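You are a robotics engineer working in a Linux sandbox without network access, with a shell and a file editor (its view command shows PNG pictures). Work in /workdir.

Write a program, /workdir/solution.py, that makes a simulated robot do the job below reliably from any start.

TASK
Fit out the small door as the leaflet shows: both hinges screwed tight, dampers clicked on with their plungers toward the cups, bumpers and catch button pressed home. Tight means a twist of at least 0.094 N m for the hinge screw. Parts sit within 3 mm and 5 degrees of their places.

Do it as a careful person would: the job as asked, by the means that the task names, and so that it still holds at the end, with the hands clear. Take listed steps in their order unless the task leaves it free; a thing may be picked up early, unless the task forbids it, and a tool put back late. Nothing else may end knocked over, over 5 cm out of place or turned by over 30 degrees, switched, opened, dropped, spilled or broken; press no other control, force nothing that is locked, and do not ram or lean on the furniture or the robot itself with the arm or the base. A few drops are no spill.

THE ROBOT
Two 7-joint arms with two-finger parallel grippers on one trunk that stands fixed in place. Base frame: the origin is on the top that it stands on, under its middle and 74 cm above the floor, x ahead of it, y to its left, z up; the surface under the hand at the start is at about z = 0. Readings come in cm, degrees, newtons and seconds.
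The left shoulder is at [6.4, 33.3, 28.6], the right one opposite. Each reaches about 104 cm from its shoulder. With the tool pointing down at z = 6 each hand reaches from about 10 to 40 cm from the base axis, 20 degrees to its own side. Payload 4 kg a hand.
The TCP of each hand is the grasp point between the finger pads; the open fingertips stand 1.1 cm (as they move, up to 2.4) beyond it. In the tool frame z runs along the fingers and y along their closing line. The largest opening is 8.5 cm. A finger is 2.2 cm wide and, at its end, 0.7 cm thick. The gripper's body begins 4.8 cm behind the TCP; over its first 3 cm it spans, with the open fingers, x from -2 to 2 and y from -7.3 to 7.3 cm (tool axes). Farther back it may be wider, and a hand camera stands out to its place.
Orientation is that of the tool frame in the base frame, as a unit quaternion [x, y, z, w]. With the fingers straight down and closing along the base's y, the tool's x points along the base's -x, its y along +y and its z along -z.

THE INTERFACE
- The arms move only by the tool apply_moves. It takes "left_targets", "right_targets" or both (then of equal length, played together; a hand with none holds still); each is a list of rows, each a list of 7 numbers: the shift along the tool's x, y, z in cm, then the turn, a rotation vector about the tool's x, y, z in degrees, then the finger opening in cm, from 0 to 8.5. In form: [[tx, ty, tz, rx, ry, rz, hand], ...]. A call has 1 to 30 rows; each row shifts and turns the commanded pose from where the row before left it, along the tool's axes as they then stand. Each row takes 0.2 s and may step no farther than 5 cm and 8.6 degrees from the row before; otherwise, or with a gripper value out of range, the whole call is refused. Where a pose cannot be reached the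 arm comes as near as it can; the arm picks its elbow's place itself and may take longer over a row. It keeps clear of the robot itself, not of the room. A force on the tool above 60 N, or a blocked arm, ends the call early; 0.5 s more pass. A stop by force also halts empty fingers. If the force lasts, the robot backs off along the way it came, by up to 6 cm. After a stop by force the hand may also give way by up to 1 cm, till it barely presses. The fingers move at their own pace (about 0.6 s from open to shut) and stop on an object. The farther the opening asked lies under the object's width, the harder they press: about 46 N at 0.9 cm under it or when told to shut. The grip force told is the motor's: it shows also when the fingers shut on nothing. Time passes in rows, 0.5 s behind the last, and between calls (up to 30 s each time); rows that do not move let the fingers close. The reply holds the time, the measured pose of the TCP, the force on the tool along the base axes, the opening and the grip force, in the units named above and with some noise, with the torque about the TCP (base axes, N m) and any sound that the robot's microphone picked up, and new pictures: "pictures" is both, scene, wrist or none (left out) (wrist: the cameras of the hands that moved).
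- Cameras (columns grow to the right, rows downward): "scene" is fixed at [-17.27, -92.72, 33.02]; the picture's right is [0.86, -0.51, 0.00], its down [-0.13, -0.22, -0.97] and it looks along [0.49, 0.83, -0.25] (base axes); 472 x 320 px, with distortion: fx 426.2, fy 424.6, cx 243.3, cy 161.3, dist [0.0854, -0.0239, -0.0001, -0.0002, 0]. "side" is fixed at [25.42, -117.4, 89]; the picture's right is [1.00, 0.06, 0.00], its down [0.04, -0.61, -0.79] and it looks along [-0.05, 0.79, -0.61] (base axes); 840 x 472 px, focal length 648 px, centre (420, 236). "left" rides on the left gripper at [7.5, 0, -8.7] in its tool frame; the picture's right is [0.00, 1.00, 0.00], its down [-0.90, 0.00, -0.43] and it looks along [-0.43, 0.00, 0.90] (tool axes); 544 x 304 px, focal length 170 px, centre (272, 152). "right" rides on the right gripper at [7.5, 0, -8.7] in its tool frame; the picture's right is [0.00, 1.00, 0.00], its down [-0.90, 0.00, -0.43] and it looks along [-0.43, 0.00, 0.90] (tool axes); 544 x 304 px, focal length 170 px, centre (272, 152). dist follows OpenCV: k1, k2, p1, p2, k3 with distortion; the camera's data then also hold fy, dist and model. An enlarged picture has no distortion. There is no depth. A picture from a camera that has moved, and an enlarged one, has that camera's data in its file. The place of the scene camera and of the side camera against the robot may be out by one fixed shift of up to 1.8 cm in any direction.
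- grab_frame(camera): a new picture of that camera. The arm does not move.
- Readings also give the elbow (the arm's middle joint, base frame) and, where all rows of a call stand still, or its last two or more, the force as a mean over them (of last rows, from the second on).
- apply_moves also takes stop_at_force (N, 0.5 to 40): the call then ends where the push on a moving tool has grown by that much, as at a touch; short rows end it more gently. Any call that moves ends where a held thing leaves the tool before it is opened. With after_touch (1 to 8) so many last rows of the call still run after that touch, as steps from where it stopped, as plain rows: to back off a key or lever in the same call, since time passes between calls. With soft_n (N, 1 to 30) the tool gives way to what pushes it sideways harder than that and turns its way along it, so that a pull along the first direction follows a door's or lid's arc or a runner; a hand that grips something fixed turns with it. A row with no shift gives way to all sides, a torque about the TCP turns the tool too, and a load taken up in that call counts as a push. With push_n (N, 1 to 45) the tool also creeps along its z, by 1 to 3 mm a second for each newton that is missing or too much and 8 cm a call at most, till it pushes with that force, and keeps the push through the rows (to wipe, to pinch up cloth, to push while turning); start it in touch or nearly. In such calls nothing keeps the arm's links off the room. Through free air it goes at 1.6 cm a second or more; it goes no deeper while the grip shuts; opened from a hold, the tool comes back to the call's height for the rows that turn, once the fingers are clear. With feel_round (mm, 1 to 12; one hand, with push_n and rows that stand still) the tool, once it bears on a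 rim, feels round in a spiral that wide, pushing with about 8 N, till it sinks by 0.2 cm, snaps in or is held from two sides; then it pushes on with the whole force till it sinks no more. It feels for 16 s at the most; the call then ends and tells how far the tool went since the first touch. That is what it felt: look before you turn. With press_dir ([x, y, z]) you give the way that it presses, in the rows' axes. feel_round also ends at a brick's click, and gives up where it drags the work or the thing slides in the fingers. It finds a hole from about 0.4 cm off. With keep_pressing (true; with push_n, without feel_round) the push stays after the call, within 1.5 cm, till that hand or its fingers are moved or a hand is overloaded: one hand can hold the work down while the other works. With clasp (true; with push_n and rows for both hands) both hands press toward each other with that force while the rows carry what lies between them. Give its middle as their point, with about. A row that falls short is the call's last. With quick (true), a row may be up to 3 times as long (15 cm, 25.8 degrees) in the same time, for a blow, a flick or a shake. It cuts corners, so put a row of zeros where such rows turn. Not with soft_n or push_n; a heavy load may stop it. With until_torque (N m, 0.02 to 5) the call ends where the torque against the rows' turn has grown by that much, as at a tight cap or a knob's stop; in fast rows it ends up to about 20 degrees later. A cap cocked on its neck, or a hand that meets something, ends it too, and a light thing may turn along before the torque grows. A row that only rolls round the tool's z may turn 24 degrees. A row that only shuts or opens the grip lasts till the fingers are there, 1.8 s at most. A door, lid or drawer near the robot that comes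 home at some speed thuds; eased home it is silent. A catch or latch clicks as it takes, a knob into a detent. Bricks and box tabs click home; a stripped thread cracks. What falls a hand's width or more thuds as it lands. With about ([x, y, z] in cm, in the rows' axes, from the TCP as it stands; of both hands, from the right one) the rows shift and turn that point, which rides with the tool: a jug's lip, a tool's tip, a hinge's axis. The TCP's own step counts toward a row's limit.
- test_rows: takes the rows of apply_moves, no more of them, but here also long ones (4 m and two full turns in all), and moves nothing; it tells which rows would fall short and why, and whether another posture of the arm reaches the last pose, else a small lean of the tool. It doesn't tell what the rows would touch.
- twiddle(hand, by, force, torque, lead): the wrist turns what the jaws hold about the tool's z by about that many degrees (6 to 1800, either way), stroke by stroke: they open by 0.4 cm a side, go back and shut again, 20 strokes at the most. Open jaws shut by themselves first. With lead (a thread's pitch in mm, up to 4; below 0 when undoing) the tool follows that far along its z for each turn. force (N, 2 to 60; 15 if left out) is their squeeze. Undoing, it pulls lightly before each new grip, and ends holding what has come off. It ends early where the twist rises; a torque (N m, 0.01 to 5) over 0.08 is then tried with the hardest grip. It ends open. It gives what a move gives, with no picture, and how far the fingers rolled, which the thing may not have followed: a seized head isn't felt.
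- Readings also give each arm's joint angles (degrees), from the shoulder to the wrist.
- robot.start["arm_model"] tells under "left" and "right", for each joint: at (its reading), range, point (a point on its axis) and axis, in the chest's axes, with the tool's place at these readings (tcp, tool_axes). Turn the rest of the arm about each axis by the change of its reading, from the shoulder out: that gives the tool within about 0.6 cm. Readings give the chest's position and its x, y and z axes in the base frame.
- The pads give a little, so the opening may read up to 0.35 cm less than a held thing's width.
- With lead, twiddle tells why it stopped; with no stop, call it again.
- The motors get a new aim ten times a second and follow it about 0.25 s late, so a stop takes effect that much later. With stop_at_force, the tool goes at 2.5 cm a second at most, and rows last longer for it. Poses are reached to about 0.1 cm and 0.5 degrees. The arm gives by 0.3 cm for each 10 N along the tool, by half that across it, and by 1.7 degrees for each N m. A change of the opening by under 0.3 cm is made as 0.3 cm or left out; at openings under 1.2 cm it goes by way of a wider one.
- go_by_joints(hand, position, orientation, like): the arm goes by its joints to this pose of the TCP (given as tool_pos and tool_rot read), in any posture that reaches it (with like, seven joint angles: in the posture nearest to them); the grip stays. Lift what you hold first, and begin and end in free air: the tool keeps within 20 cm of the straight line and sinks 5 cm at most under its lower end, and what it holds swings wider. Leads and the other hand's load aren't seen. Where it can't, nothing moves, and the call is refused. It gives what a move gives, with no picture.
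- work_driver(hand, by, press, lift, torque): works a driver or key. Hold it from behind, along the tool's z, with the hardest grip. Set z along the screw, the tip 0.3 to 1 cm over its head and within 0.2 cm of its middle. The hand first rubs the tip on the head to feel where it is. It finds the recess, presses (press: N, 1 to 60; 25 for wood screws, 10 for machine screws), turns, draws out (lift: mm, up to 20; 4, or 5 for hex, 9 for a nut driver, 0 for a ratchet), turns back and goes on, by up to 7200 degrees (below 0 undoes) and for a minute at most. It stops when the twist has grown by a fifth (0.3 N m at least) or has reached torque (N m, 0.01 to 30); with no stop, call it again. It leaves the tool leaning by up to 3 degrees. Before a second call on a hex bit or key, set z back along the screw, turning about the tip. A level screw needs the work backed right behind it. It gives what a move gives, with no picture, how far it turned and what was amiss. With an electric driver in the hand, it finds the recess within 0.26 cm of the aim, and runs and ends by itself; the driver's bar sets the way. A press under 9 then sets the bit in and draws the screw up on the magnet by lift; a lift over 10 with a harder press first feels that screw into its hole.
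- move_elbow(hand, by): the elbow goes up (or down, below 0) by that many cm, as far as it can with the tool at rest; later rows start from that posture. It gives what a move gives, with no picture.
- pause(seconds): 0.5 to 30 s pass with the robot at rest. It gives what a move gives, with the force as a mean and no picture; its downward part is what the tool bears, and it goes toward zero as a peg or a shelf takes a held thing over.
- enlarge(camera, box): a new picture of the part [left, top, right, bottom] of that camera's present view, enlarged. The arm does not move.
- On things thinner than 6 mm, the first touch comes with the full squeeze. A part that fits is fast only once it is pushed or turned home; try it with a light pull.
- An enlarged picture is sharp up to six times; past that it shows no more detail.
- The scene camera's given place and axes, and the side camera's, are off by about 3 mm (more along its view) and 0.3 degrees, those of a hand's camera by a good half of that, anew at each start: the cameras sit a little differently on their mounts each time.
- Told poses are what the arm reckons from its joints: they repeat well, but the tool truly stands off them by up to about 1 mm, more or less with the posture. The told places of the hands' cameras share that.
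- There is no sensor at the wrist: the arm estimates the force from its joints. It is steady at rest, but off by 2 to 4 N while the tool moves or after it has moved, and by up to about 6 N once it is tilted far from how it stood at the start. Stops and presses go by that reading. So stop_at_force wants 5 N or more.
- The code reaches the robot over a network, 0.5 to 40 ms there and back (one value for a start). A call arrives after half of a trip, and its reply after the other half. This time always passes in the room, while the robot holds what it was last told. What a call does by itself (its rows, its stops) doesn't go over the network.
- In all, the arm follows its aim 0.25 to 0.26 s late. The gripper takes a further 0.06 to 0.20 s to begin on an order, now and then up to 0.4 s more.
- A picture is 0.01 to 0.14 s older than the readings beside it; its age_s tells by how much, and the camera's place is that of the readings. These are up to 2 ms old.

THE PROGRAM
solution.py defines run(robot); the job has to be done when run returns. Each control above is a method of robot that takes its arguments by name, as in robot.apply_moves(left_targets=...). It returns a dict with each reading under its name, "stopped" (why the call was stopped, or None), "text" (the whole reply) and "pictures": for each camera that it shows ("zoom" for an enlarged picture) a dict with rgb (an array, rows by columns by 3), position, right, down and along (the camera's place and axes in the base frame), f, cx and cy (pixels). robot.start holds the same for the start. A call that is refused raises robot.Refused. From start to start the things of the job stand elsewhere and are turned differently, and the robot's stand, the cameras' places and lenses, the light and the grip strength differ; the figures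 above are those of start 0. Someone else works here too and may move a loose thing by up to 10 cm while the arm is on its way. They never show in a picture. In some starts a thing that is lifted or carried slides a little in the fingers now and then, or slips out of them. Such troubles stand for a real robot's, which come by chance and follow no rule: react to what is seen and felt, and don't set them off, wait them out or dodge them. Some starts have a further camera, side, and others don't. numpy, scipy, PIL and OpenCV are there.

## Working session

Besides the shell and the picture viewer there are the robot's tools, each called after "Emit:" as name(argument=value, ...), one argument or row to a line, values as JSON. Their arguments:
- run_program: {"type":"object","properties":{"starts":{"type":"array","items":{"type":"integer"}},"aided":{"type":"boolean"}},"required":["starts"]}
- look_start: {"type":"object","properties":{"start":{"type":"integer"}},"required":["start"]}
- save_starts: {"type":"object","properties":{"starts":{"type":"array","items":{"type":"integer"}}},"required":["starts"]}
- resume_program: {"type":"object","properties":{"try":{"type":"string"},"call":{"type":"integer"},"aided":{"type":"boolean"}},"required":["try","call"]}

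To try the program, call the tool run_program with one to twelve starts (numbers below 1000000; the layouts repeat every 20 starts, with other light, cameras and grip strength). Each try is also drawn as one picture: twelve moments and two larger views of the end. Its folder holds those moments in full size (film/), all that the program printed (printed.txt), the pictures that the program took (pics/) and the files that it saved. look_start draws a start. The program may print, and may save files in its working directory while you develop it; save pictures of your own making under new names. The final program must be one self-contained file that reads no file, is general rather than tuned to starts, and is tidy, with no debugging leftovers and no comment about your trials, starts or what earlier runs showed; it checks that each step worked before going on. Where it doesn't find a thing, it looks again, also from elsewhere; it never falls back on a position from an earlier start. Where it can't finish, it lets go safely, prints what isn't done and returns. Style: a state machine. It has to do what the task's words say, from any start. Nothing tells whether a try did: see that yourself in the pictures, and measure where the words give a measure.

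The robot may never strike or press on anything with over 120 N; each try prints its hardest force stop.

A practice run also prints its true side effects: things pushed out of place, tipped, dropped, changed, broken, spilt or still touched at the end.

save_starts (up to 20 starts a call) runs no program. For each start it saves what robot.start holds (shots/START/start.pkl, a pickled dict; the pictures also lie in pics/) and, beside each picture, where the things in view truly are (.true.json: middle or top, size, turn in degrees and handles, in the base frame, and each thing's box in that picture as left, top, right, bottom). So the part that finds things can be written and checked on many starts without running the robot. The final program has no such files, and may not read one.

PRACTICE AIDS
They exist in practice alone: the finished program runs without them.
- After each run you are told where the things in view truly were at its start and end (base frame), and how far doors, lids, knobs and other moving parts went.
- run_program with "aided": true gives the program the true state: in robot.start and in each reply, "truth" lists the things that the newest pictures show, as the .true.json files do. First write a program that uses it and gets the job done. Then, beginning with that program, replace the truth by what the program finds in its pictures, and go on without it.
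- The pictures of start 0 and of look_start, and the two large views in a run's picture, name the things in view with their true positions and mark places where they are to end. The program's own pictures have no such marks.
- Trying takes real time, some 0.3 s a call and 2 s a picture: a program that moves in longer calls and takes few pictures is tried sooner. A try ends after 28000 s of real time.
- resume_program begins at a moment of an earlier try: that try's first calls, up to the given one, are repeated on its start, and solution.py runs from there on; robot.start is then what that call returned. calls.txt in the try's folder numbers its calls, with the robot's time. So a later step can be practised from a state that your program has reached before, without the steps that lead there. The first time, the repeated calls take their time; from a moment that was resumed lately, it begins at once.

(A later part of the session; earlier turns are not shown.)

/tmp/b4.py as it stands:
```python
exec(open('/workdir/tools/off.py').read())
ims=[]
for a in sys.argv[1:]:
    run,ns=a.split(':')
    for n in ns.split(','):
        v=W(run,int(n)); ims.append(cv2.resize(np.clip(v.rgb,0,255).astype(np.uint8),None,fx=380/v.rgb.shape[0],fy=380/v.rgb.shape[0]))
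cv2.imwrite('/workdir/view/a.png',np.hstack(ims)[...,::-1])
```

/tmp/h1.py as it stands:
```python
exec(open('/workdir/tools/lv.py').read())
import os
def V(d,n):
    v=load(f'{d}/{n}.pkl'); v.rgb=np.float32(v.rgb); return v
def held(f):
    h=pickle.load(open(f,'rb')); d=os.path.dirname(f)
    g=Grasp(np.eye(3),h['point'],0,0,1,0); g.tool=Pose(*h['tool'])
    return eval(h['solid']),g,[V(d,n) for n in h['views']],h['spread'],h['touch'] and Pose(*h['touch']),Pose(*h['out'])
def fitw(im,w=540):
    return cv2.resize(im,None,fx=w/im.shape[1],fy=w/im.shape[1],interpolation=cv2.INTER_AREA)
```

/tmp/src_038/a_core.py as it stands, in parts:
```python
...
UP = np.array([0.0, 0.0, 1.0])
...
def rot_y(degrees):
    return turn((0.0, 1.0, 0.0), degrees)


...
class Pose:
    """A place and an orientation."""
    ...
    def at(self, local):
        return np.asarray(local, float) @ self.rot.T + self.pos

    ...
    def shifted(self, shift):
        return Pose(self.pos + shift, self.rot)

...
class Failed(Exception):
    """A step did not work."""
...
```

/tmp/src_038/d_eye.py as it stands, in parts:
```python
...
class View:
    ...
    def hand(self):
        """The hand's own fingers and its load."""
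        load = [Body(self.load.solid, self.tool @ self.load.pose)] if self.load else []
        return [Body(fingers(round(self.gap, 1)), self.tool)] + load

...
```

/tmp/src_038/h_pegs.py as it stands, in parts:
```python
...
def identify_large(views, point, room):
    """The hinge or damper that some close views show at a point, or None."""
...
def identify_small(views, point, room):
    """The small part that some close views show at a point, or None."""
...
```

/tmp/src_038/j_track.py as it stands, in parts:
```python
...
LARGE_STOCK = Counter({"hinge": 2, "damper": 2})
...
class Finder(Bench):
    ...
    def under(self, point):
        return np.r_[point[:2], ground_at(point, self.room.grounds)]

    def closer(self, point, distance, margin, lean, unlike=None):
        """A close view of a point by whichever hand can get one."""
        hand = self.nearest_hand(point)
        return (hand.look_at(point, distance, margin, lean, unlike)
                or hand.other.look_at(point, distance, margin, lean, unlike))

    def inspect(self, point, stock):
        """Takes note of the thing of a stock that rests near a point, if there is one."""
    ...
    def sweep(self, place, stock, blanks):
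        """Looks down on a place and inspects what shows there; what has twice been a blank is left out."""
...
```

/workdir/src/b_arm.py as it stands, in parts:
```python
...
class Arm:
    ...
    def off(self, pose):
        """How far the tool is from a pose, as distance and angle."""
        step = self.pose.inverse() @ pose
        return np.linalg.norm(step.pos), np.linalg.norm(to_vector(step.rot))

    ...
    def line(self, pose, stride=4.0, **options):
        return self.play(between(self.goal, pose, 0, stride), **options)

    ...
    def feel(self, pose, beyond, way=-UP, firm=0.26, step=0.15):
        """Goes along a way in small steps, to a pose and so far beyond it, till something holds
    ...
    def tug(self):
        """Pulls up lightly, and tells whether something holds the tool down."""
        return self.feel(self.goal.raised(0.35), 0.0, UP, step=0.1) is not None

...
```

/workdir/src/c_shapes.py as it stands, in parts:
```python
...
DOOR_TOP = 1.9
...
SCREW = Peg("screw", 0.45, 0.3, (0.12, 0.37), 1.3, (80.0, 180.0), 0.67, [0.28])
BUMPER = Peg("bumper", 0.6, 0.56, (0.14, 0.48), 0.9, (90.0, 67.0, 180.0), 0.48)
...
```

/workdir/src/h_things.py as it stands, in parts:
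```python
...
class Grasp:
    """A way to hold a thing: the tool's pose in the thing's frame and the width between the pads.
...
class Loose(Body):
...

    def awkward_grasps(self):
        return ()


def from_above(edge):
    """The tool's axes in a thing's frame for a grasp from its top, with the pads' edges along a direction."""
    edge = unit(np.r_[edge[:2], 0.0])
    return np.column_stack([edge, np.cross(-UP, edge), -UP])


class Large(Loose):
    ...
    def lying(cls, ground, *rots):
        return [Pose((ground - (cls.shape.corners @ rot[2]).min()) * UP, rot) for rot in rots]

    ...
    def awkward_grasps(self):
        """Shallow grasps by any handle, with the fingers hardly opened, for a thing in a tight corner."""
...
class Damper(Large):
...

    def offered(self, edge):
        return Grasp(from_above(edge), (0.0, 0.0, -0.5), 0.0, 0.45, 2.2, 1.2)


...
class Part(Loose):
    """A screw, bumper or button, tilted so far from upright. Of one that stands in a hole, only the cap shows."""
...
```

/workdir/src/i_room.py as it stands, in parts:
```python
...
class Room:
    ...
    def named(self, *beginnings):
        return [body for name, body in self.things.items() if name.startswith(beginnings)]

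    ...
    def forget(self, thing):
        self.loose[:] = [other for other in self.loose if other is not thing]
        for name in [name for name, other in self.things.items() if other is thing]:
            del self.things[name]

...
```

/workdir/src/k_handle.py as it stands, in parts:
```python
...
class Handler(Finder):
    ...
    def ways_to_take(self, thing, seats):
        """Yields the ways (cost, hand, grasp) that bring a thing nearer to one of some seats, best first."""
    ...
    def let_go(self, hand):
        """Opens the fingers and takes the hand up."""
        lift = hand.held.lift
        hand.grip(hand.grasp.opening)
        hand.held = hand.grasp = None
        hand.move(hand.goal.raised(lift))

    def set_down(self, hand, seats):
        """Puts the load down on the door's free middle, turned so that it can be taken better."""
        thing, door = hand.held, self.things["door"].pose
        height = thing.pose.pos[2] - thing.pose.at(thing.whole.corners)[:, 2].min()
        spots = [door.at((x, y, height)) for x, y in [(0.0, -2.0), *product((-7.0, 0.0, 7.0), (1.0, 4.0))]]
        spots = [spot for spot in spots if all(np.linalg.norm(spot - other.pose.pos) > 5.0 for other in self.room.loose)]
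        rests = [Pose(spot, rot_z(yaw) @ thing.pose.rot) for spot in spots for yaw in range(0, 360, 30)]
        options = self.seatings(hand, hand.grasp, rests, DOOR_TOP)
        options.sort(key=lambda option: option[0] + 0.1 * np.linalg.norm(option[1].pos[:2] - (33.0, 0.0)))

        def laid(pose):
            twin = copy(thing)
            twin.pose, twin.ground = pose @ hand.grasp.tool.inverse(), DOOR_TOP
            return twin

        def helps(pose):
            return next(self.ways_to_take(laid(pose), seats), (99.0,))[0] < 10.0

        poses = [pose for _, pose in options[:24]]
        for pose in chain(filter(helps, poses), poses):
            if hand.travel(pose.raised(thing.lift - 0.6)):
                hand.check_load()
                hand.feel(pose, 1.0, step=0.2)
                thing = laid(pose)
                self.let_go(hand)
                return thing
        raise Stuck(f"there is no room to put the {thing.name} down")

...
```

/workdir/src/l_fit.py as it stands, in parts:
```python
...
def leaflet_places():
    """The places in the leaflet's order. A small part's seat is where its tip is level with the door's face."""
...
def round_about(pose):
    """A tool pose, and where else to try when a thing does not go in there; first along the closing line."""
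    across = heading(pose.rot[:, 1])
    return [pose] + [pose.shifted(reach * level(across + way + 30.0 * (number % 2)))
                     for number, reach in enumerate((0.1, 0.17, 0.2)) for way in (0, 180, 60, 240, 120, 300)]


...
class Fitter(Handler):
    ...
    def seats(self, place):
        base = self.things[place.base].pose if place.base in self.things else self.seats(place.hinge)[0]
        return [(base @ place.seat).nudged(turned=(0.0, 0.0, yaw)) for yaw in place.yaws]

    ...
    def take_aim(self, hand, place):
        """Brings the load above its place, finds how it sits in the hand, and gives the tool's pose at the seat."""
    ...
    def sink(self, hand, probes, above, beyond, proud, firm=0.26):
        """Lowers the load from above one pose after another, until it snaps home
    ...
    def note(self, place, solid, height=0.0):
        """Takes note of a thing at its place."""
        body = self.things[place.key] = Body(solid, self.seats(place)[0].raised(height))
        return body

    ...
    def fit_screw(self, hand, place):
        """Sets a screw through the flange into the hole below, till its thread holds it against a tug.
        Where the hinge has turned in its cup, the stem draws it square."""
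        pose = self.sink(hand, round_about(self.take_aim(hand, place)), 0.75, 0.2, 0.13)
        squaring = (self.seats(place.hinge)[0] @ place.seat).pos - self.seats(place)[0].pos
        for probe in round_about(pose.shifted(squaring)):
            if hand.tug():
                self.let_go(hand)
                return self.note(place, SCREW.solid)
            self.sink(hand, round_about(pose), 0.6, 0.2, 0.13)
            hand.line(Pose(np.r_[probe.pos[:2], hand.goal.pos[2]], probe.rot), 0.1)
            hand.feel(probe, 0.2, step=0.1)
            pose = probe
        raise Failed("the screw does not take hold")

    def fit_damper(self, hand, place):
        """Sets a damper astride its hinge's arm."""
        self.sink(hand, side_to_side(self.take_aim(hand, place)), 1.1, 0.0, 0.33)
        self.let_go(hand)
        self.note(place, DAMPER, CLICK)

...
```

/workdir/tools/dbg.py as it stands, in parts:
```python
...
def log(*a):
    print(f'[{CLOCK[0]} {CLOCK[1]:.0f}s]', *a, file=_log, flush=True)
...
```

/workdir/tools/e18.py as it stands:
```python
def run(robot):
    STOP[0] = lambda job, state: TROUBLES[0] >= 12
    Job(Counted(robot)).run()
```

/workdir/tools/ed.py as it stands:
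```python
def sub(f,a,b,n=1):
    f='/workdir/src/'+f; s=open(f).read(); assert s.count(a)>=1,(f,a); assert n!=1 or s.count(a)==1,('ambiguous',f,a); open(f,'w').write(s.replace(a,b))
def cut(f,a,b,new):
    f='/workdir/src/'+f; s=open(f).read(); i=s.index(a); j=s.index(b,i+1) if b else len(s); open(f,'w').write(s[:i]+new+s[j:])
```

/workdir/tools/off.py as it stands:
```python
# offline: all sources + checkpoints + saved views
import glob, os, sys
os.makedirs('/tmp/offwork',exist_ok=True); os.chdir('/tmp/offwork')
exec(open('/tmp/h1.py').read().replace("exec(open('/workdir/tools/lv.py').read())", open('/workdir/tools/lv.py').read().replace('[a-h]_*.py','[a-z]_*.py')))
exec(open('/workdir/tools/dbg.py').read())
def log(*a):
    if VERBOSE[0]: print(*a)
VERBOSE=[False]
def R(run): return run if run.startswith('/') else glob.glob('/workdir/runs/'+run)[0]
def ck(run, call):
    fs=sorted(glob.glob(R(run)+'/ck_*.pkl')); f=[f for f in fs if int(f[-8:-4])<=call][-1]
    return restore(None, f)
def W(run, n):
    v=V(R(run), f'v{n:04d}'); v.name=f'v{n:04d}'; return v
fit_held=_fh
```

```bash
cd /workdir && cat src/j_track.py src/h_pegs.py
```

```text
# ----------------------------------------------------------------------------- keeping track of loose things

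LARGE_STOCK = Counter({"hinge": 2, "damper": 2})
SMALL_STOCK = Counter({SCREW.name: 4, BUMPER.name: 2, BUTTON.name: 1})


class Finder(Bench):
    """Finds the loose things, and finds them again when they are not where they were."""

    def known(self, name):
        return [thing for thing in self.room.loose if thing.name == name]

    def lacking(self, stock):
        """How many things of a stock are neither fitted nor in a hand nor known to lie somewhere."""
        counted = Counter(thing.name for thing in self.room.loose + [hand.held for hand in self.hands if hand.held])
        return sum(max(0, count - counted[name] - len(self.room.named(f"fitted {name}"))) for name, count in stock.items())

    def under(self, point):
        return np.r_[point[:2], ground_at(point, self.room.grounds)]

    def closer(self, point, distance, margin, lean, unlike=None):
        """A close view of a point by whichever hand can get one."""
        hand = self.nearest_hand(point)
        return (hand.look_at(point, distance, margin, lean, unlike)
                or hand.other.look_at(point, distance, margin, lean, unlike))

    def inspect(self, point, stock):
        """Takes note of the thing of a stock that rests near a point, if there is one."""
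        identify, distance, margin = (identify_large, 24.0, 6.5) if stock is LARGE_STOCK else (identify_small, 21.0, 2.6)
        first = self.closer(point + 0.4 * UP, distance, margin, 10.0)
        second = first and self.closer(point + 0.4 * UP, distance, margin, 45.0, first)
        thing = first and identify([view for view in (first, second) if view], point, self.room)
        if thing:
            self.room.loose[:] = [other for other in self.room.loose if np.linalg.norm(other.pose.pos - thing.pose.pos) > 0.7]
            self.room.loose.append(thing)

    def strays(self, view, middle, stock):
        """The points in a view where an unknown thing of a stock may rest, the likeliest first."""
        room, scale = self.room, view.scale(middle)
        least, usual, most = (1.5, 12.0, 80.0) if stock is LARGE_STOCK else (0.2, 1.3, 7.0)
        found = blobs(view, unlike_ground(view, scale, room.grounds, room.fittings + room.loose), scale, room.grounds)
        found.sort(key=lambda blob: 0.03 * np.linalg.norm(blob[0] - middle) - min(1.0, blob[1] / usual))
        return [point for point, area in found if least < area < most and np.linalg.norm(point - middle) < 20.0]

    def sweep(self, place, stock, blanks):
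        """Looks down on a place and inspects what shows there; what has twice been a blank is left out."""
        view, earlier = self.nearest_hand(place).look_at(place, 35.0, 17.0, density=16.0), len(blanks)

        def fresh(point):
            repeats = [k for k, blank in enumerate(blanks) if np.linalg.norm(point - blank) < 1.0]
            return len(repeats) < 2 and all(k < earlier for k in repeats)

        while view and (lacking := self.lacking(stock)):
            point = next(filter(fresh, self.strays(view, place, stock)), None)
            if point is None:
                return
            self.inspect(point, stock)
            if self.lacking(stock) >= lacking:
                blanks.append(point)

    def find(self, stock, near):
        """Looks for what is lacking of a stock, first round a place and then all over the table."""
        places = [self.under(near + (x, y, 0.0)) for x in range(-48, 49, 12) for y in range(-112, 113, 14)]
        places = [place for place in places if 6.0 < place[0] < 54.0 and abs(place[1] + 6.0) < 60.0]
        places.sort(key=lambda place: -np.linalg.norm(place - near))
        blanks = []
        while self.lacking(stock):
            if not places:
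                raise Failed(f"{self.lacking(stock)} of the parts ({', '.join(stock)}) not found")
            self.sweep(places.pop(), stock, blanks)

    def find_door_again(self, hand):
        door = self.things["door"].pose
        known = [body for body in self.room.fittings if body not in self.room.named("fitted")]
        for lean in (0.0, 20.0):
            view = hand.look_at(door.pos, 42.0, 26.0, lean, density=10.0)
            pose = view and fit_door(view, door, known)
            if pose:
                return self.place_door(pose)
        raise Failed("the door is not to be found")


# ----------------------------------------------------------------------------- finding the loose things

def surroundings(image, scale):
    """The median of an image over a few cm."""
    shrink = max(1.0, scale / 5.0)
    small = cv2.resize(image, None, fx=1 / shrink, fy=1 / shrink, interpolation=cv2.INTER_AREA)
    return cv2.resize(ndimage.median_filter(small, 15), image.shape[::-1])


def on_smooth(view, scale, light):
    """Evidence of something black or with fine detail, on a smooth and light face."""
    detail = blur(np.abs(light - blur(light, max(1.5, 0.035 * scale))), 0.02 * scale) * view.unhidden
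    rough = cv2.erode(cv2.morphologyEx(detail, cv2.MORPH_CLOSE, disc(0.14 * scale)), disc(0.045 * scale))
    return np.maximum(ramp(rough - 1.3 * surroundings(detail, 1.6 * scale), 0.002, 0.015),
                      ramp(light - surroundings(light, scale), -0.5, -0.9))


def black(view, point):
    """Evidence of black plastic near a point."""
    scale = view.scale(point)
    light = blur(view.tones[..., 0], 0.025 * scale)
    near = view.cover([ring(*point[:2], point[2] + 1.0, 3.5, 16)[0]]) & view.unhidden
    darkest, ground = np.percentile(light[near] if near.any() else light, (8, 60))
    return np.minimum(ramp(light, ground - 0.2 * (ground - darkest), darkest + 0.45 * (ground - darkest)), ramp(blur(view.tones[..., 1], 0.05 * scale), 0.6, 0.3))


def unlike_ground(view, scale, grounds, known):
    """Evidence of a small part on the table or on one of the grounds (boards and door)."""
    light, warm, _ = cv2.split(np.where(view.unhidden[..., None], view.tones, np.median(view.tones[view.unhidden], axis=0)))
    filled = cv2.morphologyEx(warm, cv2.MORPH_CLOSE, disc(0.1 * scale))
    if scale > 25.0:
        evidence = ramp(blur(warm, 0.02 * scale) / np.clip(surroundings(warm, scale), 0.3, 0.9), 0.92, 0.6)
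    else:
        evidence = ramp(filled / np.clip(surroundings(filled, scale), 0.38, 0.7), 0.72, 0.35)
    for ground in grounds:
        top = ground.pose.at(ground.solid.corners[1::2])
        face = cv2.erode(np.uint8(view.cover([top])), disc(0.2 * scale)) > 0
        evidence[view.cover(ground.blocks, (0.35 if ground.solid is DOOR else 0.2) * scale)] = 0.0
        if face.any() and ground.solid is DOOR:
            evidence[face] = on_smooth(view, scale, light)[face]
            evidence[view.cover([ground.pose.at(ring(*cup, 2.2, 16)[0]) for cup in CUPS])] = 0.0
        elif face.any():
            evidence[face] = ramp(filled / np.median(filled[face]), 0.62, 0.3)[face]
    evidence[view.cover([block for body in known for block in body.blocks], 0.15 * scale)] = 0.0
    brass = yellow(view, scale) * ~view.cover([block for body in known if body.solid is LEAFLET_ZONE for block in body.blocks])
    return np.where(brass > 0.0, np.maximum(evidence, brass), evidence) * view.unhidden


def ground_at(point, grounds):
    """The height of the surface under a point."""
    for ground in grounds:
        if np.all(np.abs(ground.pose.local(point)[:2]) < ground.solid.corners[:, :2].max(0)):
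            return float(ground.pose.pos[2])
    return 0.0


def blobs(view, evidence, scale, grounds):
    """The points on the table or the grounds where something may be, each with its area."""
    count, _, stats, centres = cv2.connectedComponentsWithStats(np.uint8(blur(evidence, 0.08 * scale) > 0.3))
    found = []
    for area, centre in zip(stats[1:, cv2.CC_STAT_AREA], centres[1:]):
        for height in sorted({0.0} | {ground.pose.pos[2] for ground in grounds}, reverse=True):
            point = view.on_plane(centre, height + 0.5)
            if ground_at(point, grounds) == height:
                found.append((np.r_[point[:2], height], area / view.scale(point) ** 2))
                break
    return [(point, area) for point, area in found if 0.2 < area < 80.0]


def sight_of(view, point, room, but=None):
    """A view made ready for fitting a thing that rests at a point."""
    known = room.fittings + [thing for thing in room.loose if thing is not but]
    evidence = unlike_ground(view, view.scale(point), room.grounds, known)
    return Sight(view, evidence, known + [body for body in room.grounds if body.pose.pos[2] > point[2] + 0.1])


def identify_large(views, point, room):
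    """The hinge or damper that some close views show at a point, or None."""
    sights, scale = [sight_of(view, point, room) for view in views], views[0].scale(point)
    smooth = blur(sights[0].layers[..., 2], 0.04 * scale)
    if point[2] == DOOR_TOP:
        smooth = cv2.morphologyEx(smooth, cv2.MORPH_CLOSE, disc(0.8 * scale))
    grounds = {ground_at(near, room.grounds) for near in point + ring(0.0, 0.0, 0.0, 2.5, 8)[0]}
    for kind in (Hinge, Damper):
        readings, own = [], [kind.sight(sight, point) for sight in sights]
        for rest in [rest for ground in grounds for rest in kind.rests(ground)]:
            plan = Plan(views[0], rest.pos[2], point, kind.reach, 0.1)
            poses = all_round(np.r_[point[:2], rest.pos[2]], 6, 360, rest.rot)
            found = match(plan, plan.lay(smooth) * plan.seen, kind.shape, poses, 0.4)
            for area, pose in found[:1] + [entry for entry in found if abs(wrap(entry[1].yaw - found[0][1].yaw)) > 150][:1]:
                if area > kind.least_area:
                    thing = kind(pose, room)
                    thing.fit(own, (0.8, 0.8, 0.4 * kind.askew, 12.0, 8.0 * kind.askew, 8.0 * kind.askew))
                    readings.append((thing.fit(own, (0.3, 0.3, 0.3 * kind.askew, 4.0, 6.0 * kind.askew, 6.0 * kind.askew)), thing))
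        score, thing = max(readings, key=lambda reading: reading[0], default=(0.0, None))
        if score > kind.likeness and np.linalg.norm((thing.middle - point)[:2]) < 0.5 * kind.reach:
            return kind(thing.pose, room)
    return None


def identify_small(views, point, room):
    """The small part that some close views show at a point, or None."""
    sights = [sight_of(view, point, room) for view in views]
    plan = Plan(views[0], point[2] + 0.5, point, 2.4, 0.06)
    laid = plan.lay(blur(sights[0].layers[..., 2], 0.02 * views[0].scale(point)))
    laid[~plan.cover([ring(*plan.point(40, 40), 2.1, 24)[0]]) & (laid > 0.0)] = 0.0
    brass = [yellow(view, view.scale(point)) > 0.0 for view in views]
    readings = []
    for peg in PEGS:
        for tilt in peg.rests + ((0.0,) if point[2] > 0.0 else ()):
            in_board = not tilt and point[2] == BOARD_TOP
            poses = [peg.lying(point, tilt, yaw) for yaw in range(0, 360, 12 if tilt % 180 else 360)]
            solid, poses = (peg.cap, [Pose(point + peg.stands * UP)]) if in_board else (peg.solid, poses)
            found = match(plan, laid, solid, poses, 0.12)
            for _, pose in found[:1] + [entry for entry in found if abs(wrap(entry[1].yaw - found[0][1].yaw)) > 70][:1]:
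                part = Part(peg, pose, tilt, point[2])
                edges = [part.fit(sights[0], 0.3, 16.0)]
                twins = [part] + [Part(peg, part.pose, tilt, point[2]) for _ in sights[1:]]
                edges += [twin.fit(sight, 0.25, 5.0) for twin, sight in zip(twins[1:], sights[1:])]
                masks = [view.cover(twin.blocks) & view.unhidden for view, twin in zip(views, twins)]
                areas = [sight.layers[mask, 2].sum() / sight.view.scale(point) ** 2 for sight, mask in zip(sights, masks)]
                gold = max(is_brass[mask].sum() / (mask.sum() + 1.0) for is_brass, mask in zip(brass, masks))
                if (gold > 0.3) == (peg is BUTTON):
                    readings.append((np.mean(edges) + 0.25 * in_board, np.mean(areas), part))
    largest = max([0.7] + [area for _, area, _ in readings])
    scores = [edges + 0.5 * area / largest for edges, area, _ in readings]
    best = readings[np.argmax(scores)] if scores and max(scores) > 0.6 else None
    return best[2] if best and best[1] > 0.1 else None


def fit_offered(thing, guess, views, holder):
    """The pose of a thing that the other hand holds out, and how well it fits the views."""
    def place(x):
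        return guess @ Pose(x[:3], from_vector(x[3:]))

    sights = [Sight(view, None, [holder]) for view in views]
    pose, _ = fit(thing.whole, place, (0.5, 0.5, 0.5, 8.0, 8.0, 0.1 if isinstance(thing, Part) else 3.0), sights, 0.02)
    return pose, clarity(thing.whole, pose, sights)


def fit_standing(peg, pose, view):
    """Where a view shows a part standing upright near a pose, and how well."""
    sights = [Sight(view)]
    pose, _ = fit(peg.cap, slide(pose), (0.3, 0.3, 0.1), sights)
    return pose, clarity(peg.cap, pose, sights)
```

```bash
cd /workdir && cat > /tmp/c2.py <<'EOF'
import glob,re
for f in sorted(glob.glob('/workdir/runs/0[34][0-9]_*/log.txt')):
    if f.split('/')[3][:3] < '037': continue
    L=open(f).read().split('\n'); cur=None; out=[]
    for i,l in enumerate(L):
        if 'STATE' in l:
            if cur: out.append(cur)
            cur=[l.split('STATE')[1].split()[2]+':'] if 'FIT screw' in l else None
        if cur is not None and '= held' in l:
            cur.append('turn'+l.split('turn')[1].split('score')[0].replace(' ','_')[:0])
        if cur is not None and 'feel' in l and '= tug' in L[i+1]:
            steps=re.findall(r'\((-?\d+),(-?\d+),(-?\d+);(-?\d+)\)',l)
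            j=i-1
            while 'feel' not in L[j]: j-=1
            prev=re.findall(r'\((-?\d+),(-?\d+),(-?\d+);(-?\d+)\)',L[j])
            r=L[j].split('->')[1].split('|')[0].strip()
            ok='True' in L[i+1]
            s=steps[-2] if ok else steps[-1]
            p=(prev[-1] if r=='None' else prev[-2]) if prev else ('','','','')
            cur.append(f"{'T' if ok else 'f'}[{r[:5] if r!='None' else ''} {p[2]};{p[3]}>{s[2]};{s[3]}]" if ok or sum(c[0]=='f' for c in cur)<2 else 'f')
    print(f.split('/')[3][:13], ' | '.join(''.join(c for c in o if c!='turn') for o in out))
EOF
python3 /tmp/c2.py | cut -c1-330; grep -n "CHAMFER =\|FLANGE\b.*=\|STEM.*=" src/c_shapes.py | head
```

```text
037_start80 1:T[ 15;3>-18;-2] | 2:T[ 13;2>-24;-2] | 3:f[ 7;0>0;-2] | 4:T[ 16;4>-23;-2]
037_start86 
037_start91 1:f[-0.02 18;7>-3;1] | 2: | 2:
037_start94 1:f[-0.02 18;7>2;1] | 2:T[0.03 23;4>-17;-8] | 3: | 3:T[ 16;4>-24;-3] | 4:T[ 16;4>-23;-2] | 1:f[0.01 21;6>3;0]
038_start102 1:T[ 14;3>-21;-1] | 2:T[ 14;6>-21;-2] | 3:f[ 18;1>-17;-2] | 3: | 3: | 3:
038_start103 1: | 1:T[ 16;3>-19;-4] | 2:f[-0.04 16;5>-2;-0]T[ 14;8>-22;1] | 3:f[ 15;0>-6;-0]T[0.01 21;3>-17;-7] | 4:T[ 13;5>-18;-5]
038_start105 1:
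038_start107 1:T[ 18;4>-17;-1] | 2:f[ 18;2>-17;-2]f[-0.01 19;4>-5;-2]fT[ 20;6>-17;0] | 3:f[-0.01 19;1>3;-2]f[ 19;4>-16;1]T[ 18;4>-16;-3] | 4:f[ 6;-0>-9;-2]f[ 9;3>-14;-1]T[ 7;2>-29;-3]
038_start86 1:f[-0.04 16;7>-7;0]f[-0.01 19;9>2;0]T[ 16;6>-19;1] | 2: | 2: | 2:f[0.12 18;6>2;0]f[0.11 22;5>-1;0]ffffT[0.09 19;6>-18;-4] | 3:T[ 12;5>-13;-2] | 4:T[0.06 26;6>-19;-2]
038_start91 1:f[ 14;4>-2;1]T[ 12;8>-25;3] | 2:T[-0.01 19;7>-19;-5] | 3:f[-0.00 20;5>-7;-2]f[ 18;2>-16;-2]fT[ 17;3>-17;-3]
039_start91 
040_start91 
041_start91 
042_start107 
043_start1002 1:T[ 13;2>-22;-3] | 2:f[ 12;1>1;-2]T[ 13;3>-22;-2] | 3:T[ 10;3>-15;-4] | 4:f[ 14;1>1;-1]T[ 10;5>-16;-0]
043_start1003 1:f[ 16;4>-17;1]f[-0.01 19;7>-8;1]fT[ 16;6>-16;0] | 2:T[ 10;2>-24;-6] | 3:T[ 14;2>-21;-6] | 4:f[ 10;2>-7;2]T[ 12;5>-24;1]
043_start1008 1:T[ 14;2>-21;-3] | 2:f[ 16;5>-13;1]T[ 16;5>-19;1] | 3:T[ 16;4>-19;-1] | 4:T[ 12;4>-23;-0]
043_start1013 1: | 1:T[ 12;4>-21;-5] | 2:f[ 6;2>4;1]f[ 6;3>-9;0]ffffffffT[ 4;6>-19;2] | 3:f[ 14;2>-8;-1]T[ 10;6>-25;0] | 4:T[ 12;6>-24;-2] | 2:f[ 12;-1>-12;-3]T[ 10;5>-24;-1]
142:FLANGE = 0.25
158:STEM = 0.5                # how thick the stem of a screw, bumper or button is
159:CHAMFER = 0.075           # at its tip
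```

```bash
cd /workdir && grep -n "fit_seated_hinge\|fit_door" runs/043_start1013/log.txt | cut -c1-150 | head -20; sed -n 135,160p src/c_shapes.py | cut -c1-200;  grep "> pick.*screw" runs/043_start1013/log.txt | cut -c1-140; python3 /tmp/b4.py 043_start1013:355,370,446,461
```

```text
29:[248 330s]  = fit_seated_hinge (v0248 [24.92 14.48  2.15]y177.0t0.0 ()) -> ([24.94 14.41  2.15]y176.7t0.0 0.38)
41:[307 380s]  = fit_seated_hinge (v0307 [23.97 -2.56  2.15]y177.0t0.0 ()) -> ([23.96 -2.62  2.15]y177.5t0.0 0.32)
49:[330 402s]  = fit_seated_hinge (v0330 [24.89 14.35  2.15]y176.7t0.0 ) -> ([24.86 14.37  2.15]y177.0t0.0 0.40)
57:[355 430s]  = fit_seated_hinge (v0355 [24.86 14.37  2.15]y177.0t0.0 ) -> ([24.85 14.35  2.15]y177.6t0.0 0.39)
75:[445 505s]  = fit_seated_hinge (v0445 [24.85 14.35  2.15]y177.6t0.0 ) -> ([24.91 14.38  2.15]y177.6t0.0 0.38)
157:[706 726s]  = fit_seated_hinge (v0706 [23.98 -2.61  2.15]y177.5t0.0 ) -> ([23.88 -2.16  2.15]y177.2t0.0 0.34)
195:[877 897s]  = fit_seated_hinge (v0877 [23.88 -2.16  2.15]y177.2t0.0 ) -> ([23.73 -2.32  2.15]y174.4t0.0 0.33)
216:[984 994s]  = fit_seated_hinge (v0984 [24.67 14.72  2.15]y177.6t0.0 ) -> ([24.77 14.74  2.15]y173.2t0.0 0.33)
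226:[1017 1039s]  = fit_seated_hinge (v1017 [24.77 14.74  2.15]y173.2t0.0 ) -> ([24.76 14.72  2.15]y173.4t0.0 0.38)
236:[1050 1156s]  = fit_seated_hinge (v1050 [24.76 14.72  2.15]y173.4t0.0 ) -> ([24.74 14.74  2.15]y173.6t0.0 0.38)
248:[1098 1203s]  = fit_seated_hinge (v1098 [24.74 14.74  2.15]y173.6t0.0 ) -> ([24.71 14.61  2.15]y173.8t0.0 0.41)
309:[1668 1881s]  = fit_seated_hinge (v1668 [24.71 14.61  2.15]y173.8t0.0 ) -> ([24.65 14.58  2.15]y174.0t0.0 0.45)
321:[1699 1924s]  = fit_seated_hinge (v1699 [24.65 14.58  2.15]y174.0t0.0 ) -> ([24.7  14.61  2.15]y173.9t0.0 0.38)
333:[1728 1957s]  = fit_seated_hinge (v1728 [24.7  14.61  2.15]y173.9t0.0 ) -> ([25.22 14.51  2.15]y173.4t0.0 0.35)
360:[1824 2072s]  = fit_seated_hinge (v1824 [25.22 14.51  2.15]y173.4t0.0 ) -> ([25.27 14.68  2.15]y173.5t0.0 0.34)
382:[1900 2144s]  = fit_seated_hinge (v1900 [25.27 14.68  2.15]y173.5t0.0 ) -> ([25.4  14.69  2.15]y173.8t0.0 0.32)
395:[1942 2194s]  = fit_seated_hinge (v1942 [24.46 -2.28  2.15]y174.4t0.0 ) -> ([24.01 -2.21  2.15]y174.0t0.0 0.36)
405:[1975 2246s]  = fit_seated_hinge (v1975 [24.01 -2.21  2.15]y174.0t0.0 ) -> ([24.02 -2.22  2.15]y174.1t0.0 0.41)
423:[2066 2347s]  = fit_seated_hinge (v2066 [24.95 14.76  2.15]y173.8t0.0 ) -> ([25.31 14.55  2.15]y173.7t0.0 0.44)
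443:[2139 2423s]  = fit_seated_hinge (v2139 [24.37 -2.43  2.15]y174.1t0.0 ) -> ([23.96 -2.36  2.15]y174.7t0.0 0.37)
# The screwdrivers: the origin is on top of the handle; the electric one's bar lies along x.
DRIVER_TOP, DRIVER_LENGTH = 22.6, 22.0
DRIVER = Solid([(span(2.0), span(2.0), (-11.5, -0.3))], step=0.4)
HAND_DRIVER_TOP = 19.6
HAND_DRIVER = Solid(rounds=[(0.0, 0.0, -10.0, 1.2, 0.0, 1.5)], step=0.4)

# A hinge: the origin is on top of its flange, between the screw holes; x runs along its arm.
FLANGE = 0.25
FLANGE_HOLES = np.array([[0.0, -2.4, 0.0], [0.0, 2.4, 0.0]])
CUP = np.array([0.95, 0.0, 0.0])
ARM_TOP = 1.53
HINGE = Solid([((1.45, 7.9), span(0.75), (0.2, ARM_TOP)),
               ((0.63, 1.5), (0.43, 0.58), (-0.1, 0.6)), ((0.63, 1.5), (-0.58, -0.43), (-0.1, 0.6)),
               (span(0.91), (1.55, 3.11), (-FLANGE, 0.0)), (span(0.91), (-3.11, -1.55), (-FLANGE, 0.0))],
              [(0.95, 0.0, -FLANGE, 1.85, 0.0, 1.85), (0.95, 0.0, -1.38, 1.72, -FLANGE, 1.72)],
              [(0.95, 0.0, 0.0, 1.55), (0.0, -2.4, 0.0, 0.3), (0.0, 2.4, 0.0, 0.3)], step=0.25)

# A damper: the origin is on top of its body; x runs toward the plunger.
DAMPER = Solid([(span(1.56), span(1.06), (-1.15, -0.03)), ((1.56, 2.74), span(0.66), (-0.97, -0.23)),
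                (span(1.38), (0.86, 1.06), (-1.98, -1.15)), (span(1.38), (-1.06, -0.86), (-1.98, -1.15))],
               step=0.2, seams=(span(1.4), span(1.1), (-1.2, -1.1)))


STEM = 0.5                # how thick the stem of a screw, bumper or button is
CHAMFER = 0.075           # at its tip

[309 380s]  > pick (left screw0@[ 18.55 -16.44   2.87]y-0.0t0.0 Fw0.9c0.3) lean [ 0. -0.  0.] yaw 100 spare [1.66]
[423 482s]  > pick (left screw0@[ 18.56 -20.51   2.87]y0.0t0.0 Fw0.9c0.0) lean [ 0. -0.  0.] yaw 0 spare [1.81]
[620 635s]  > pick (left screw80@[ 12.52 -28.02   0.48]y9.5t80.0 Mw0.9c0.3) lean [-3. 20.  0.] yaw -171 spare [0.73]
[660 669s]  > pick (left screw80@[33.04 -1.52  2.38]y39.7t80.0 Pw0.5c-0.1) lean [ 0.  0. -0.] yaw 40 spare [2.]
[784 786s]  > pick (left screw80@[ 19.23 -35.94   0.48]y-165.7t80.0 Mw0.9c0.0) lean [-2. 10.  0.] yaw -166 spare [1.17]
[827 834s]  > pick (right screw80@[33.04 -1.2   2.38]y-167.0t80.0 Pw0.5c-0.1) lean [ 0.  0. -0.] yaw -167 spare [2.]
[944 948s]  > pick (right screwdriver@[ 36.8 -22.4  22.6]y171.0t0.0 Fw4.2c0.0) lean [ 0. -0.  0.] yaw -99 spare [2.]
[1658 1864s]  > pick (left screw80@[24.71 10.62  2.38]y147.1t80.0 Mw1.8c2.7) lean [ 0. -0.  0.] yaw 75 spare [0.31]
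[1676 1888s]  > pick (left screw80@[24.76 10.68  2.38]y138.4t80.0 Mw0.9c3.2) lean [ 0.  0. -0.] yaw -75 spare [0.39]
[1707 1931s]  > pick (left screw80@[24.58 11.06  2.38]y141.2t80.0 Mw1.8c3.0) lean [-4.  3.  0.] yaw -120 spare [0.28]
[1736 1963s]  > pick (right screw80@[24.06 11.23  2.38]y68.4t80.0 Mw0.9c0.5) lean [-9.  4.  0.] yaw -112 spare [0.22]
[1776 2014s]  > pick (left screw80@[33.53 -1.45  2.38]y66.3t80.0 Pw0.5c-0.1) lean [-0.  0.  0.] yaw 66 spare [2.]
[1865 2108s]  > pick (right screwdriver@[ 36.98 -21.96  22.6 ]y170.7t0.0 Fw4.2c0.0) lean [ 0. -0.  0.] yaw -99 spare [2.]Traceback (most recent call last):
  File "/tmp/b4.py", line 6, in <module>
    v=W(run,int(n)); ims.append(cv2.resize(np.clip(v.rgb,0,255).astype(np.uint8),None,fx=380/v.rgb.shape[0],fy=380/v.rgb.shape[0]))
  File "<string>", line 14, in W
  File "<string>", line 68, in V
  File "<string>", line 5, in load
FileNotFoundError: [Errno 2] No such file or directory: '/workdir/runs/043_start1013/v0446.pkl'
```

```bash
cd /workdir && W=170 tools/lq 043_start1013 2200 2460 | cut -c1-260; cat > /tmp/c3.py <<'EOF'
exec(open('/workdir/tools/off.py').read())
import inspect as I
job=ck('043_start1013',1093)
src=open('/workdir/src/h_pegs.py').read(); src=src[src.index('def identify_small'):src.index('def fit_offered')].replace("    best = readings","    print([(r[2].name,r[2].tilt,round(r[0],2),round(r[1],2),round(s,2)) for r,s in zip(readings,scores)])\n    best = readings")
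exec(src)
fs=sorted(int(f[-8:-4]) for f in glob.glob(R('043_start1013')+'/v1[01]*.pkl')); print([f for f in fs if 1090<f<1115])
a,b=[f for f in fs if 1099<f<1110][-2:]
identify_small([W('043_start1013',a),W('043_start1013',b)],np.array([24.65,12.41,1.9]),job.room)
EOF
python3 /tmp/c3.py | sed 's/np.float..(\([-0-9.]*\))/\1/g'
```

```text
2201 = press (left (15.00 25.00 35.00 45.00)) -> None
2202 STATE PICK bumper 1
2202 > pick (left bumper0@[ 23.82 -17.44 2.68]y-0.0 Fw1.2c0.0) lean [ 0. -0. 0.] yaw 0 spare [1.72]
2207 = refit (bumper0@[ 23.82 -17.44 2.68]y-0.0 v2207 .) -> 1.06
fNone 2215 grip left 1.19 [-0.1 1.8 1.1]
2216 STATE FIT bumper 1
f-0.01 2239 = held (v2239) shift [-0.04 0.02 -0.01] turn [-0.86 -0.38 -0.03] score 0.49
f0.62 f0.55 f0.60 f0.52 f0.59 f0.60 f0.54 f0.57 f0.57 f0.60 f0.59 f0.60 f0.56 f0.53 f0.58 f0.59 f0.58 f0.58 f0.58 2394 TROUBLE the bumper does not go in
2394 STATE FIT bumper 1
f-0.01 2415 = held (v2415) shift [ 0. 0.02 -0.01] turn [ 0.87 -0.07 0.05] score 0.51
f0.59 fNone 2438 = fit_standing (. [42.87 17.31 2.33]y-93.0 v2438) -> ([42.84 17.33 2.33]y-93.0 0.48)
2438 STATE PRESS bumper 1
2439 grip left 0.0 [-1.6 3.6 2.9]
f0.13 2452 = press (left (15.00 25.00 35.00 45.00)) -> None
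2453 STATE PICK bumper 2
2453 > pick (left bumper0@[ 23.84 -22.42 2.68]y0.0 Fw1.2c0.0) lean [ 0. -0. 0.] yaw 0 spare [2.]
2458 = refit (bumper0@[ 23.84 -22.42 2.68]y0.0 v2458 .) -> 1.05
[1098, 1102, 1109]
[('screw', 80.0, 0.49, 1.04, 0.9), ('screw', 80.0, 0.34, 0.81, 0.65), ('screw', 180.0, 0.35, 0.61, 0.58), ('screw', 0.0, 0.22, 0.28, 0.33), ('bumper', 90.0, 0.44, 1.29, 0.94), ('bumper', 90.0, 0.39, 1.14, 0.83), ('bumper', 67.0, 0.37, 1.15, 0.81), ('bumper', 67.0, 0.38, 1.09, 0.8), ('bumper', 180.0, 0.37, 1.09, 0.79), ('bumper', 0.0, 0.26, 0.68, 0.53)]
```

```bash
cd /workdir && W=170 tools/lg 043_start1013 2216 2440 | grep "feel" | sed -n '1,4p;21,24p' | cut -c1-150; for r in 1002 1003 1008 1013; do W=170 tools/lq 043_start$r | grep -A3 "STATE FIT \(bumper\|catch\|damper\|hinge\)" | grep -v "^--" | sed 's/= held.*//; s/= fit_s.*//; s/STATE//; s/[0-9]* grip.*//' | tr '\n' ' ' | cut -c1-700; echo; done
```

```text
[2234 2513s] feel left [41.01 17.41 5.32] -> -0.01 | (-1,6,-0;2) (-2,-1,1;2) (1,-1,9;7) (0,-1,23;9) (-2,3,-2;5)
[2248 2525s] feel left [42.87 17.32 4.71] -> 0.62 | (-0,1,3;-0) (3,2,6;1) (2,-9,8;3) (2,-7,22;6) (-0,4,1;0)
[2256 2532s] feel left [42.86 17.42 4.71] -> 0.55 | (1,-5,-3;1) (-1,-4,-1;2) (1,4,10;4) (1,4,25;8) (-3,5,0;2)
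[2263 2537s] feel left [42.89 17.22 4.71] -> 0.60 | (-2,-4,-1;1) (0,7,3;3) (-3,-5,2;3) (-3,-4,16;6) (1,7,-3;2)
[2410 2642s] feel left [40.97 17.44 5.31] -> -0.01 | (-0,0,-1;0) (1,2,6;2) (1,0,4;2) (2,-1,19;6) (1,-1,-2;2)
[2424 2654s] feel left [42.88 17.28 4.7 ] -> 0.59 | (0,-0,5;0) (1,1,6;1) (2,2,6;3) (2,2,19;6) (1,3,-3;2)
[2434 2662s] feel left [42.87 17.38 4.7 ] -> None | (-2,1,2;3) (1,2,5;3) (3,2,-3;2) (2,1,2;2) (4,2,1;2)
193  FIT hinge 1 f-0.01 220  fNone 240  240  PICK hinge 2 255  FIT hinge 2 f-0.02 282  fNone 302  302  PICK screw 1 1019  FIT damper 1 1026  f0.01 1042  f0.13 1056  PRESS damper 1 1087  FIT damper 2 1094  f-0.03 1109  fNone 1122  PRESS damper 2 1159  FIT bumper 1 f0.02 1184  f0.60 f0.57 f0.60 f0.58 fNone 1230  1230  PRESS bumper 1 1325  FIT bumper 2 f-0.02 1347  f0.61 f0.62 f0.56 f0.63 fNone 1393  1393  PRESS bumper 2 1429  FIT catch button 1 f-0.02 1454  f0.58 fNone 1476  1476  PRESS catch button 1 

203  FIT hinge 1 f0.04 225  fNone 245  245  PICK hinge 2 260  FIT hinge 2 f0.04 283  fNone 303  303  PICK screw 1 1064  FIT damper 1 1071  f0.00 1087  fNone 1100  PRESS damper 1 1132  FIT damper 2 1139  f0.03 1154  fNone 1167  PRESS damper 2 1203  FIT bumper 1 f0.00 1228  f0.54 fNone 1251  1251  PRESS bumper 1 1349  FIT bumper 2 f-0.14 1371  f0.54 f0.62 fNone 1400  1400  PRESS bumper 2 1437  FIT catch button 1 f0.00 1462  f0.56 fNone 1484  1484  PRESS catch button 1 

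199  FIT hinge 1 f0.06 222  fNone 243  243  PICK hinge 2 258  FIT hinge 2 f-0.02 282  fNone 302  302  PICK screw 1 1002  FIT damper 1 1012  f0.01 1027  fNone 1040  PRESS damper 1 1072  FIT damper 2 1079  f-0.02 1095  fNone 1107  PRESS damper 2 1250  FIT bumper 1 f0.10 1270  fNone 1284  1284  PRESS bumper 1 

206  FIT hinge 1 f-0.05 228  fNone 248  248  PICK hinge 2 263  FIT hinge 2 f-0.03 286  f0.02 307  307  PICK screw 1 2059  FIT damper 1 2066  f-0.06 2082  f0.16 2096  PRESS damper 1 2132  FIT damper 2 2139  f0.03 2155  f0.50 f0.63 fNone 2185  PRESS damper 2 2216  FIT bumper 1 f-0.01 2239  f0.62 f0.55 f0.60 f0.52 f0.59 f0.60 f0.54 f0.57 f0.57 f0.60 f0.59 f0.60 f0.56 f0.53 f0.58 f0.59 f0.58 f0.58 f0.58 2394 TROUBLE the bumper does not go in 2394  FIT bumper 1 f-0.01 2415  f0.59 fNone 2438  2438  PRESS bumper 1 2467  FIT bumper 2 f0.00 2488  fNone 2502  2502  PRESS bumper 2 2550  FIT catch button 1 f0.07 2572  fNone 2586  2586  PRESS catch button 1 
```

```bash
cd /workdir && cat > /tmp/ed1.py <<'EOF'
exec(open('/workdir/tools/ed.py').read())
sub('h_things.py','''    def awkward_grasps(self):
        return ()
''','''    def awkward_grasps(self):
        return ()

    def to_put_down(self):
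        """A copy of it in the posture in which it is to be put down."""
        return copy(self)
''')
sub('h_things.py','''    def offered(self, edge):
        return Grasp(from_above(edge), (0.0, 0.0, 0.0), 0.0, self.peg.tip''','''    def to_put_down(self):
        """A bumper that rests on its tip is laid level, so that its stem can be taken."""
        if self.peg is BUMPER and 0.0 < self.tilt < 90.0:
            return Part(BUMPER, self.pose @ Pose(np.zeros(3), rot_y(self.tilt - 90.0)), 90.0, self.ground)
        return copy(self)

    def offered(self, edge):
        return Grasp(from_above(edge), (0.0, 0.0, 0.0), 0.0, self.peg.tip''')
sub('k_handle.py','thing, door = hand.held, self.things["door"].pose\n        height','thing, door = hand.held.to_put_down(), self.things["door"].pose\n        height')
sub('h_pegs.py','''def identify_small(views, point, room):
    """The small part that some close views show at a point, or None."""''','''def identify_small(views, point, room, sought):
    """The small part that some close views show at a point, or None. In doubt it is of a kind that is sought."""''')
sub('h_pegs.py','''    best = readings[np.argmax(scores)] if scores and max(scores) > 0.6 else None
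''','''    favours = [0.12 * (part.name in sought) for _, _, part in readings]
    best = readings[np.argmax(np.add(scores, favours))] if scores and max(scores) > 0.6 else None
''')
cut('j_track.py','    def lacking(self, stock):','    def under(self','''    def count(self, name):
        """How many things of a kind are fitted, in a hand or known to lie somewhere."""
        things = self.room.loose + [hand.held for hand in self.hands if hand.held]
        return sum(thing.name == name for thing in things) + len(self.room.named(f"fitted {name}"))

    def lacking(self, stock):
        """The names of the things of a stock that are not accounted for."""
        return [name for name, number in stock.items() for _ in range(number - self.count(name))]

''')
cut('j_track.py','        identify, distance, margin = ','        if thing:\n','''        distance, margin = (24.0, 6.5) if stock is LARGE_STOCK else (21.0, 2.6)
        first = self.closer(point + 0.4 * UP, distance, margin, 10.0)
        if first is None:
            return
        views = list(filter(None, (first, self.closer(point + 0.4 * UP, distance, margin, 45.0, first))))
        if stock is LARGE_STOCK:
            thing = identify_large(views, point, self.room)
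        else:
            thing = identify_small(views, point, self.room, self.lacking(stock))
''')
sub('j_track.py','while view and (lacking := self.lacking(stock)):','while view and (lacking := len(self.lacking(stock))):')
sub('j_track.py','if self.lacking(stock) >= lacking:','if len(self.lacking(stock)) >= lacking:')
cut('j_track.py','        """Looks for what is lacking of a stock','        places = [self.under','''        """Looks for what is lacking of a stock, first round a place and then all over the table.
        Where one kind is too many, one of that kind may have been mistaken."""
''')
cut('j_track.py','        blanks = []\n','    def find_door_again','''        blanks, checked = [], []
        while self.lacking(stock):
            doubtful = [thing for thing in self.room.loose
                        if thing.name in stock and self.count(thing.name) > stock[thing.name] and thing not in checked]
            if doubtful:
                self.room.forget(doubtful[-1])
                self.inspect(self.under(doubtful[-1].middle), stock)
                checked += self.room.loose[-1:]
            elif places:
                self.sweep(places.pop(), stock, blanks)
            else:
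                raise Failed(f"not found: {', '.join(self.lacking(stock))}")

''')
cut('l_fit.py','        pose = self.sink(hand, round_about(self.take_aim(hand, place)), 0.75','    def fit_damper','''        pose = self.sink(hand, round_about(self.take_aim(hand, place)), 0.75, 0.45, 0.13)
        squaring = (self.seats(place.hinge)[0] @ place.seat).pos - self.seats(place)[0].pos
        probes = round_about(pose.shifted(squaring))[:8]
        while not hand.tug():
            if not probes:
                raise Failed("the screw does not take hold")
            self.sink(hand, round_about(pose), 0.6, 0.45, 0.13)
            pose = probes.pop(0)
            hand.line(Pose(np.r_[pose.pos[:2], hand.goal.pos[2]], pose.rot), 0.1)
            hand.feel(pose, 0.45, step=0.1)
        hand.feel(pose, 0.45, step=0.1)
        self.let_go(hand)
        self.note(place, SCREW.solid)

''')
EOF
python3 /tmp/ed1.py; grep -n "lacking\|STOCK = " src/*.py | cut -c1-150; python3 tools/undef.py | tail -3
cat > /tmp/c4.py <<'EOF'
exec(open('/workdir/tools/off.py').read())
for run,call in [('043_start1008',1339),('043_start1013',2453),('043_start1002',1410),('038_start103',1700),('038_start86',9000),('038_start91',703)]:
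    job=ck(run,call); places=leaflet_places(); job.room.loose[:]=[]
    door=job.things['door'].pose; out=[]
    for place in places[2:6]+places[8:]:
        for tilt in place.peg.rests:
            best=[]
            for yaw in range(0,360,60):
                t=Part(place.peg, place.peg.lying(door.at((0,-2,0)),tilt,yaw),tilt,DOOR_TOP).to_put_down()
                t=Part(place.peg, place.peg.lying(door.at((0,-2,0)),t.tilt,yaw),t.tilt,DOOR_TOP)
                for h in job.hands: h.allowed=lambda p: True
                best.append(next(job.ways_to_take(t,job.seats(place)),(99,))[0])
            if min(best)>9 or np.median(best)>10: out.append((place.label,tilt,np.round(best,1)))
    print(run,out)
EOF
time python3 /tmp/c4.py
```

```text
src/j_track.py:5:LARGE_STOCK = Counter({"hinge": 2, "damper": 2})
src/j_track.py:6:SMALL_STOCK = Counter({SCREW.name: 4, BUMPER.name: 2, BUTTON.name: 1})
src/j_track.py:20:    def lacking(self, stock):
src/j_track.py:43:            thing = identify_small(views, point, self.room, self.lacking(stock))
src/j_track.py:64:        while view and (lacking := len(self.lacking(stock))):
src/j_track.py:69:            if len(self.lacking(stock)) >= lacking:
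src/j_track.py:73:        """Looks for what is lacking of a stock, first round a place and then all over the table.
src/j_track.py:79:        while self.lacking(stock):
src/j_track.py:89:                raise Failed(f"not found: {', '.join(self.lacking(stock))}")
undefined: []
unused: []
long lines: 9 lines 2794
043_start1008 []
043_start1013 []
043_start1002 []
038_start103 []
038_start86 []
038_start91 []
real	8m16.836s
user	7m40.660s
sys	0m34.185s
```

```bash
cd /workdir && sed -i 's/LARGE_STOCK = Counter({"hinge": 2, "damper": 2})/LARGE_STOCK = {"hinge": 2, "damper": 2}/; s/SMALL_STOCK = Counter(\(.*\))$/SMALL_STOCK = \1/' src/j_track.py && sed -n 5,6p src/j_track.py && tools/mk tools/e18.py && cp -r src /tmp/src_044 && cat > tools/sm <<'EOF'
#!/bin/sh
# summary of a batch
for d in /workdir/runs/$1_*; do f=$d/log.txt
echo "$(basename $d) calls $(tail -1 $f | cut -d' ' -f1 | tr -d '[') snaps $(grep -c 'heard: .*snap' $f) tight $(grep -c 'stopped work_driver the twist has grown' $f) z $(grep -A2 'stopped work_driver the twist' $f | grep -o 'driver \[[^]]*\]' | tr -d ']' | awk '{printf "%s ", $NF}') troubles $(grep TROUBLE $f | cut -d' ' -f1 | tr -d '[' | tr '\n' ' ')"
done
EOF
chmod +x tools/sm; tools/sm 043
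```

```text
LARGE_STOCK = {"hinge": 2, "damper": 2}
SMALL_STOCK = {SCREW.name: 4, BUMPER.name: 2, BUTTON.name: 1}
043_start1002 calls 1493 snaps 5 tight 4 z 21.95 21.94 21.94 21.94  troubles 449 
043_start1003 calls 1500 snaps 5 tight 4 z 21.93 21.92 21.91 21.9  troubles 720 
043_start1008 calls 1960 snaps 3 tight 4 z 21.89 21.89 21.87 21.89  troubles 1147 1163 
043_start1013 calls 2602 snaps 5 tight 4 z 21.9 21.84 21.85 21.84  troubles 345 1029 1070 1643 1650 1663 1695 1724 2394 2524 
```

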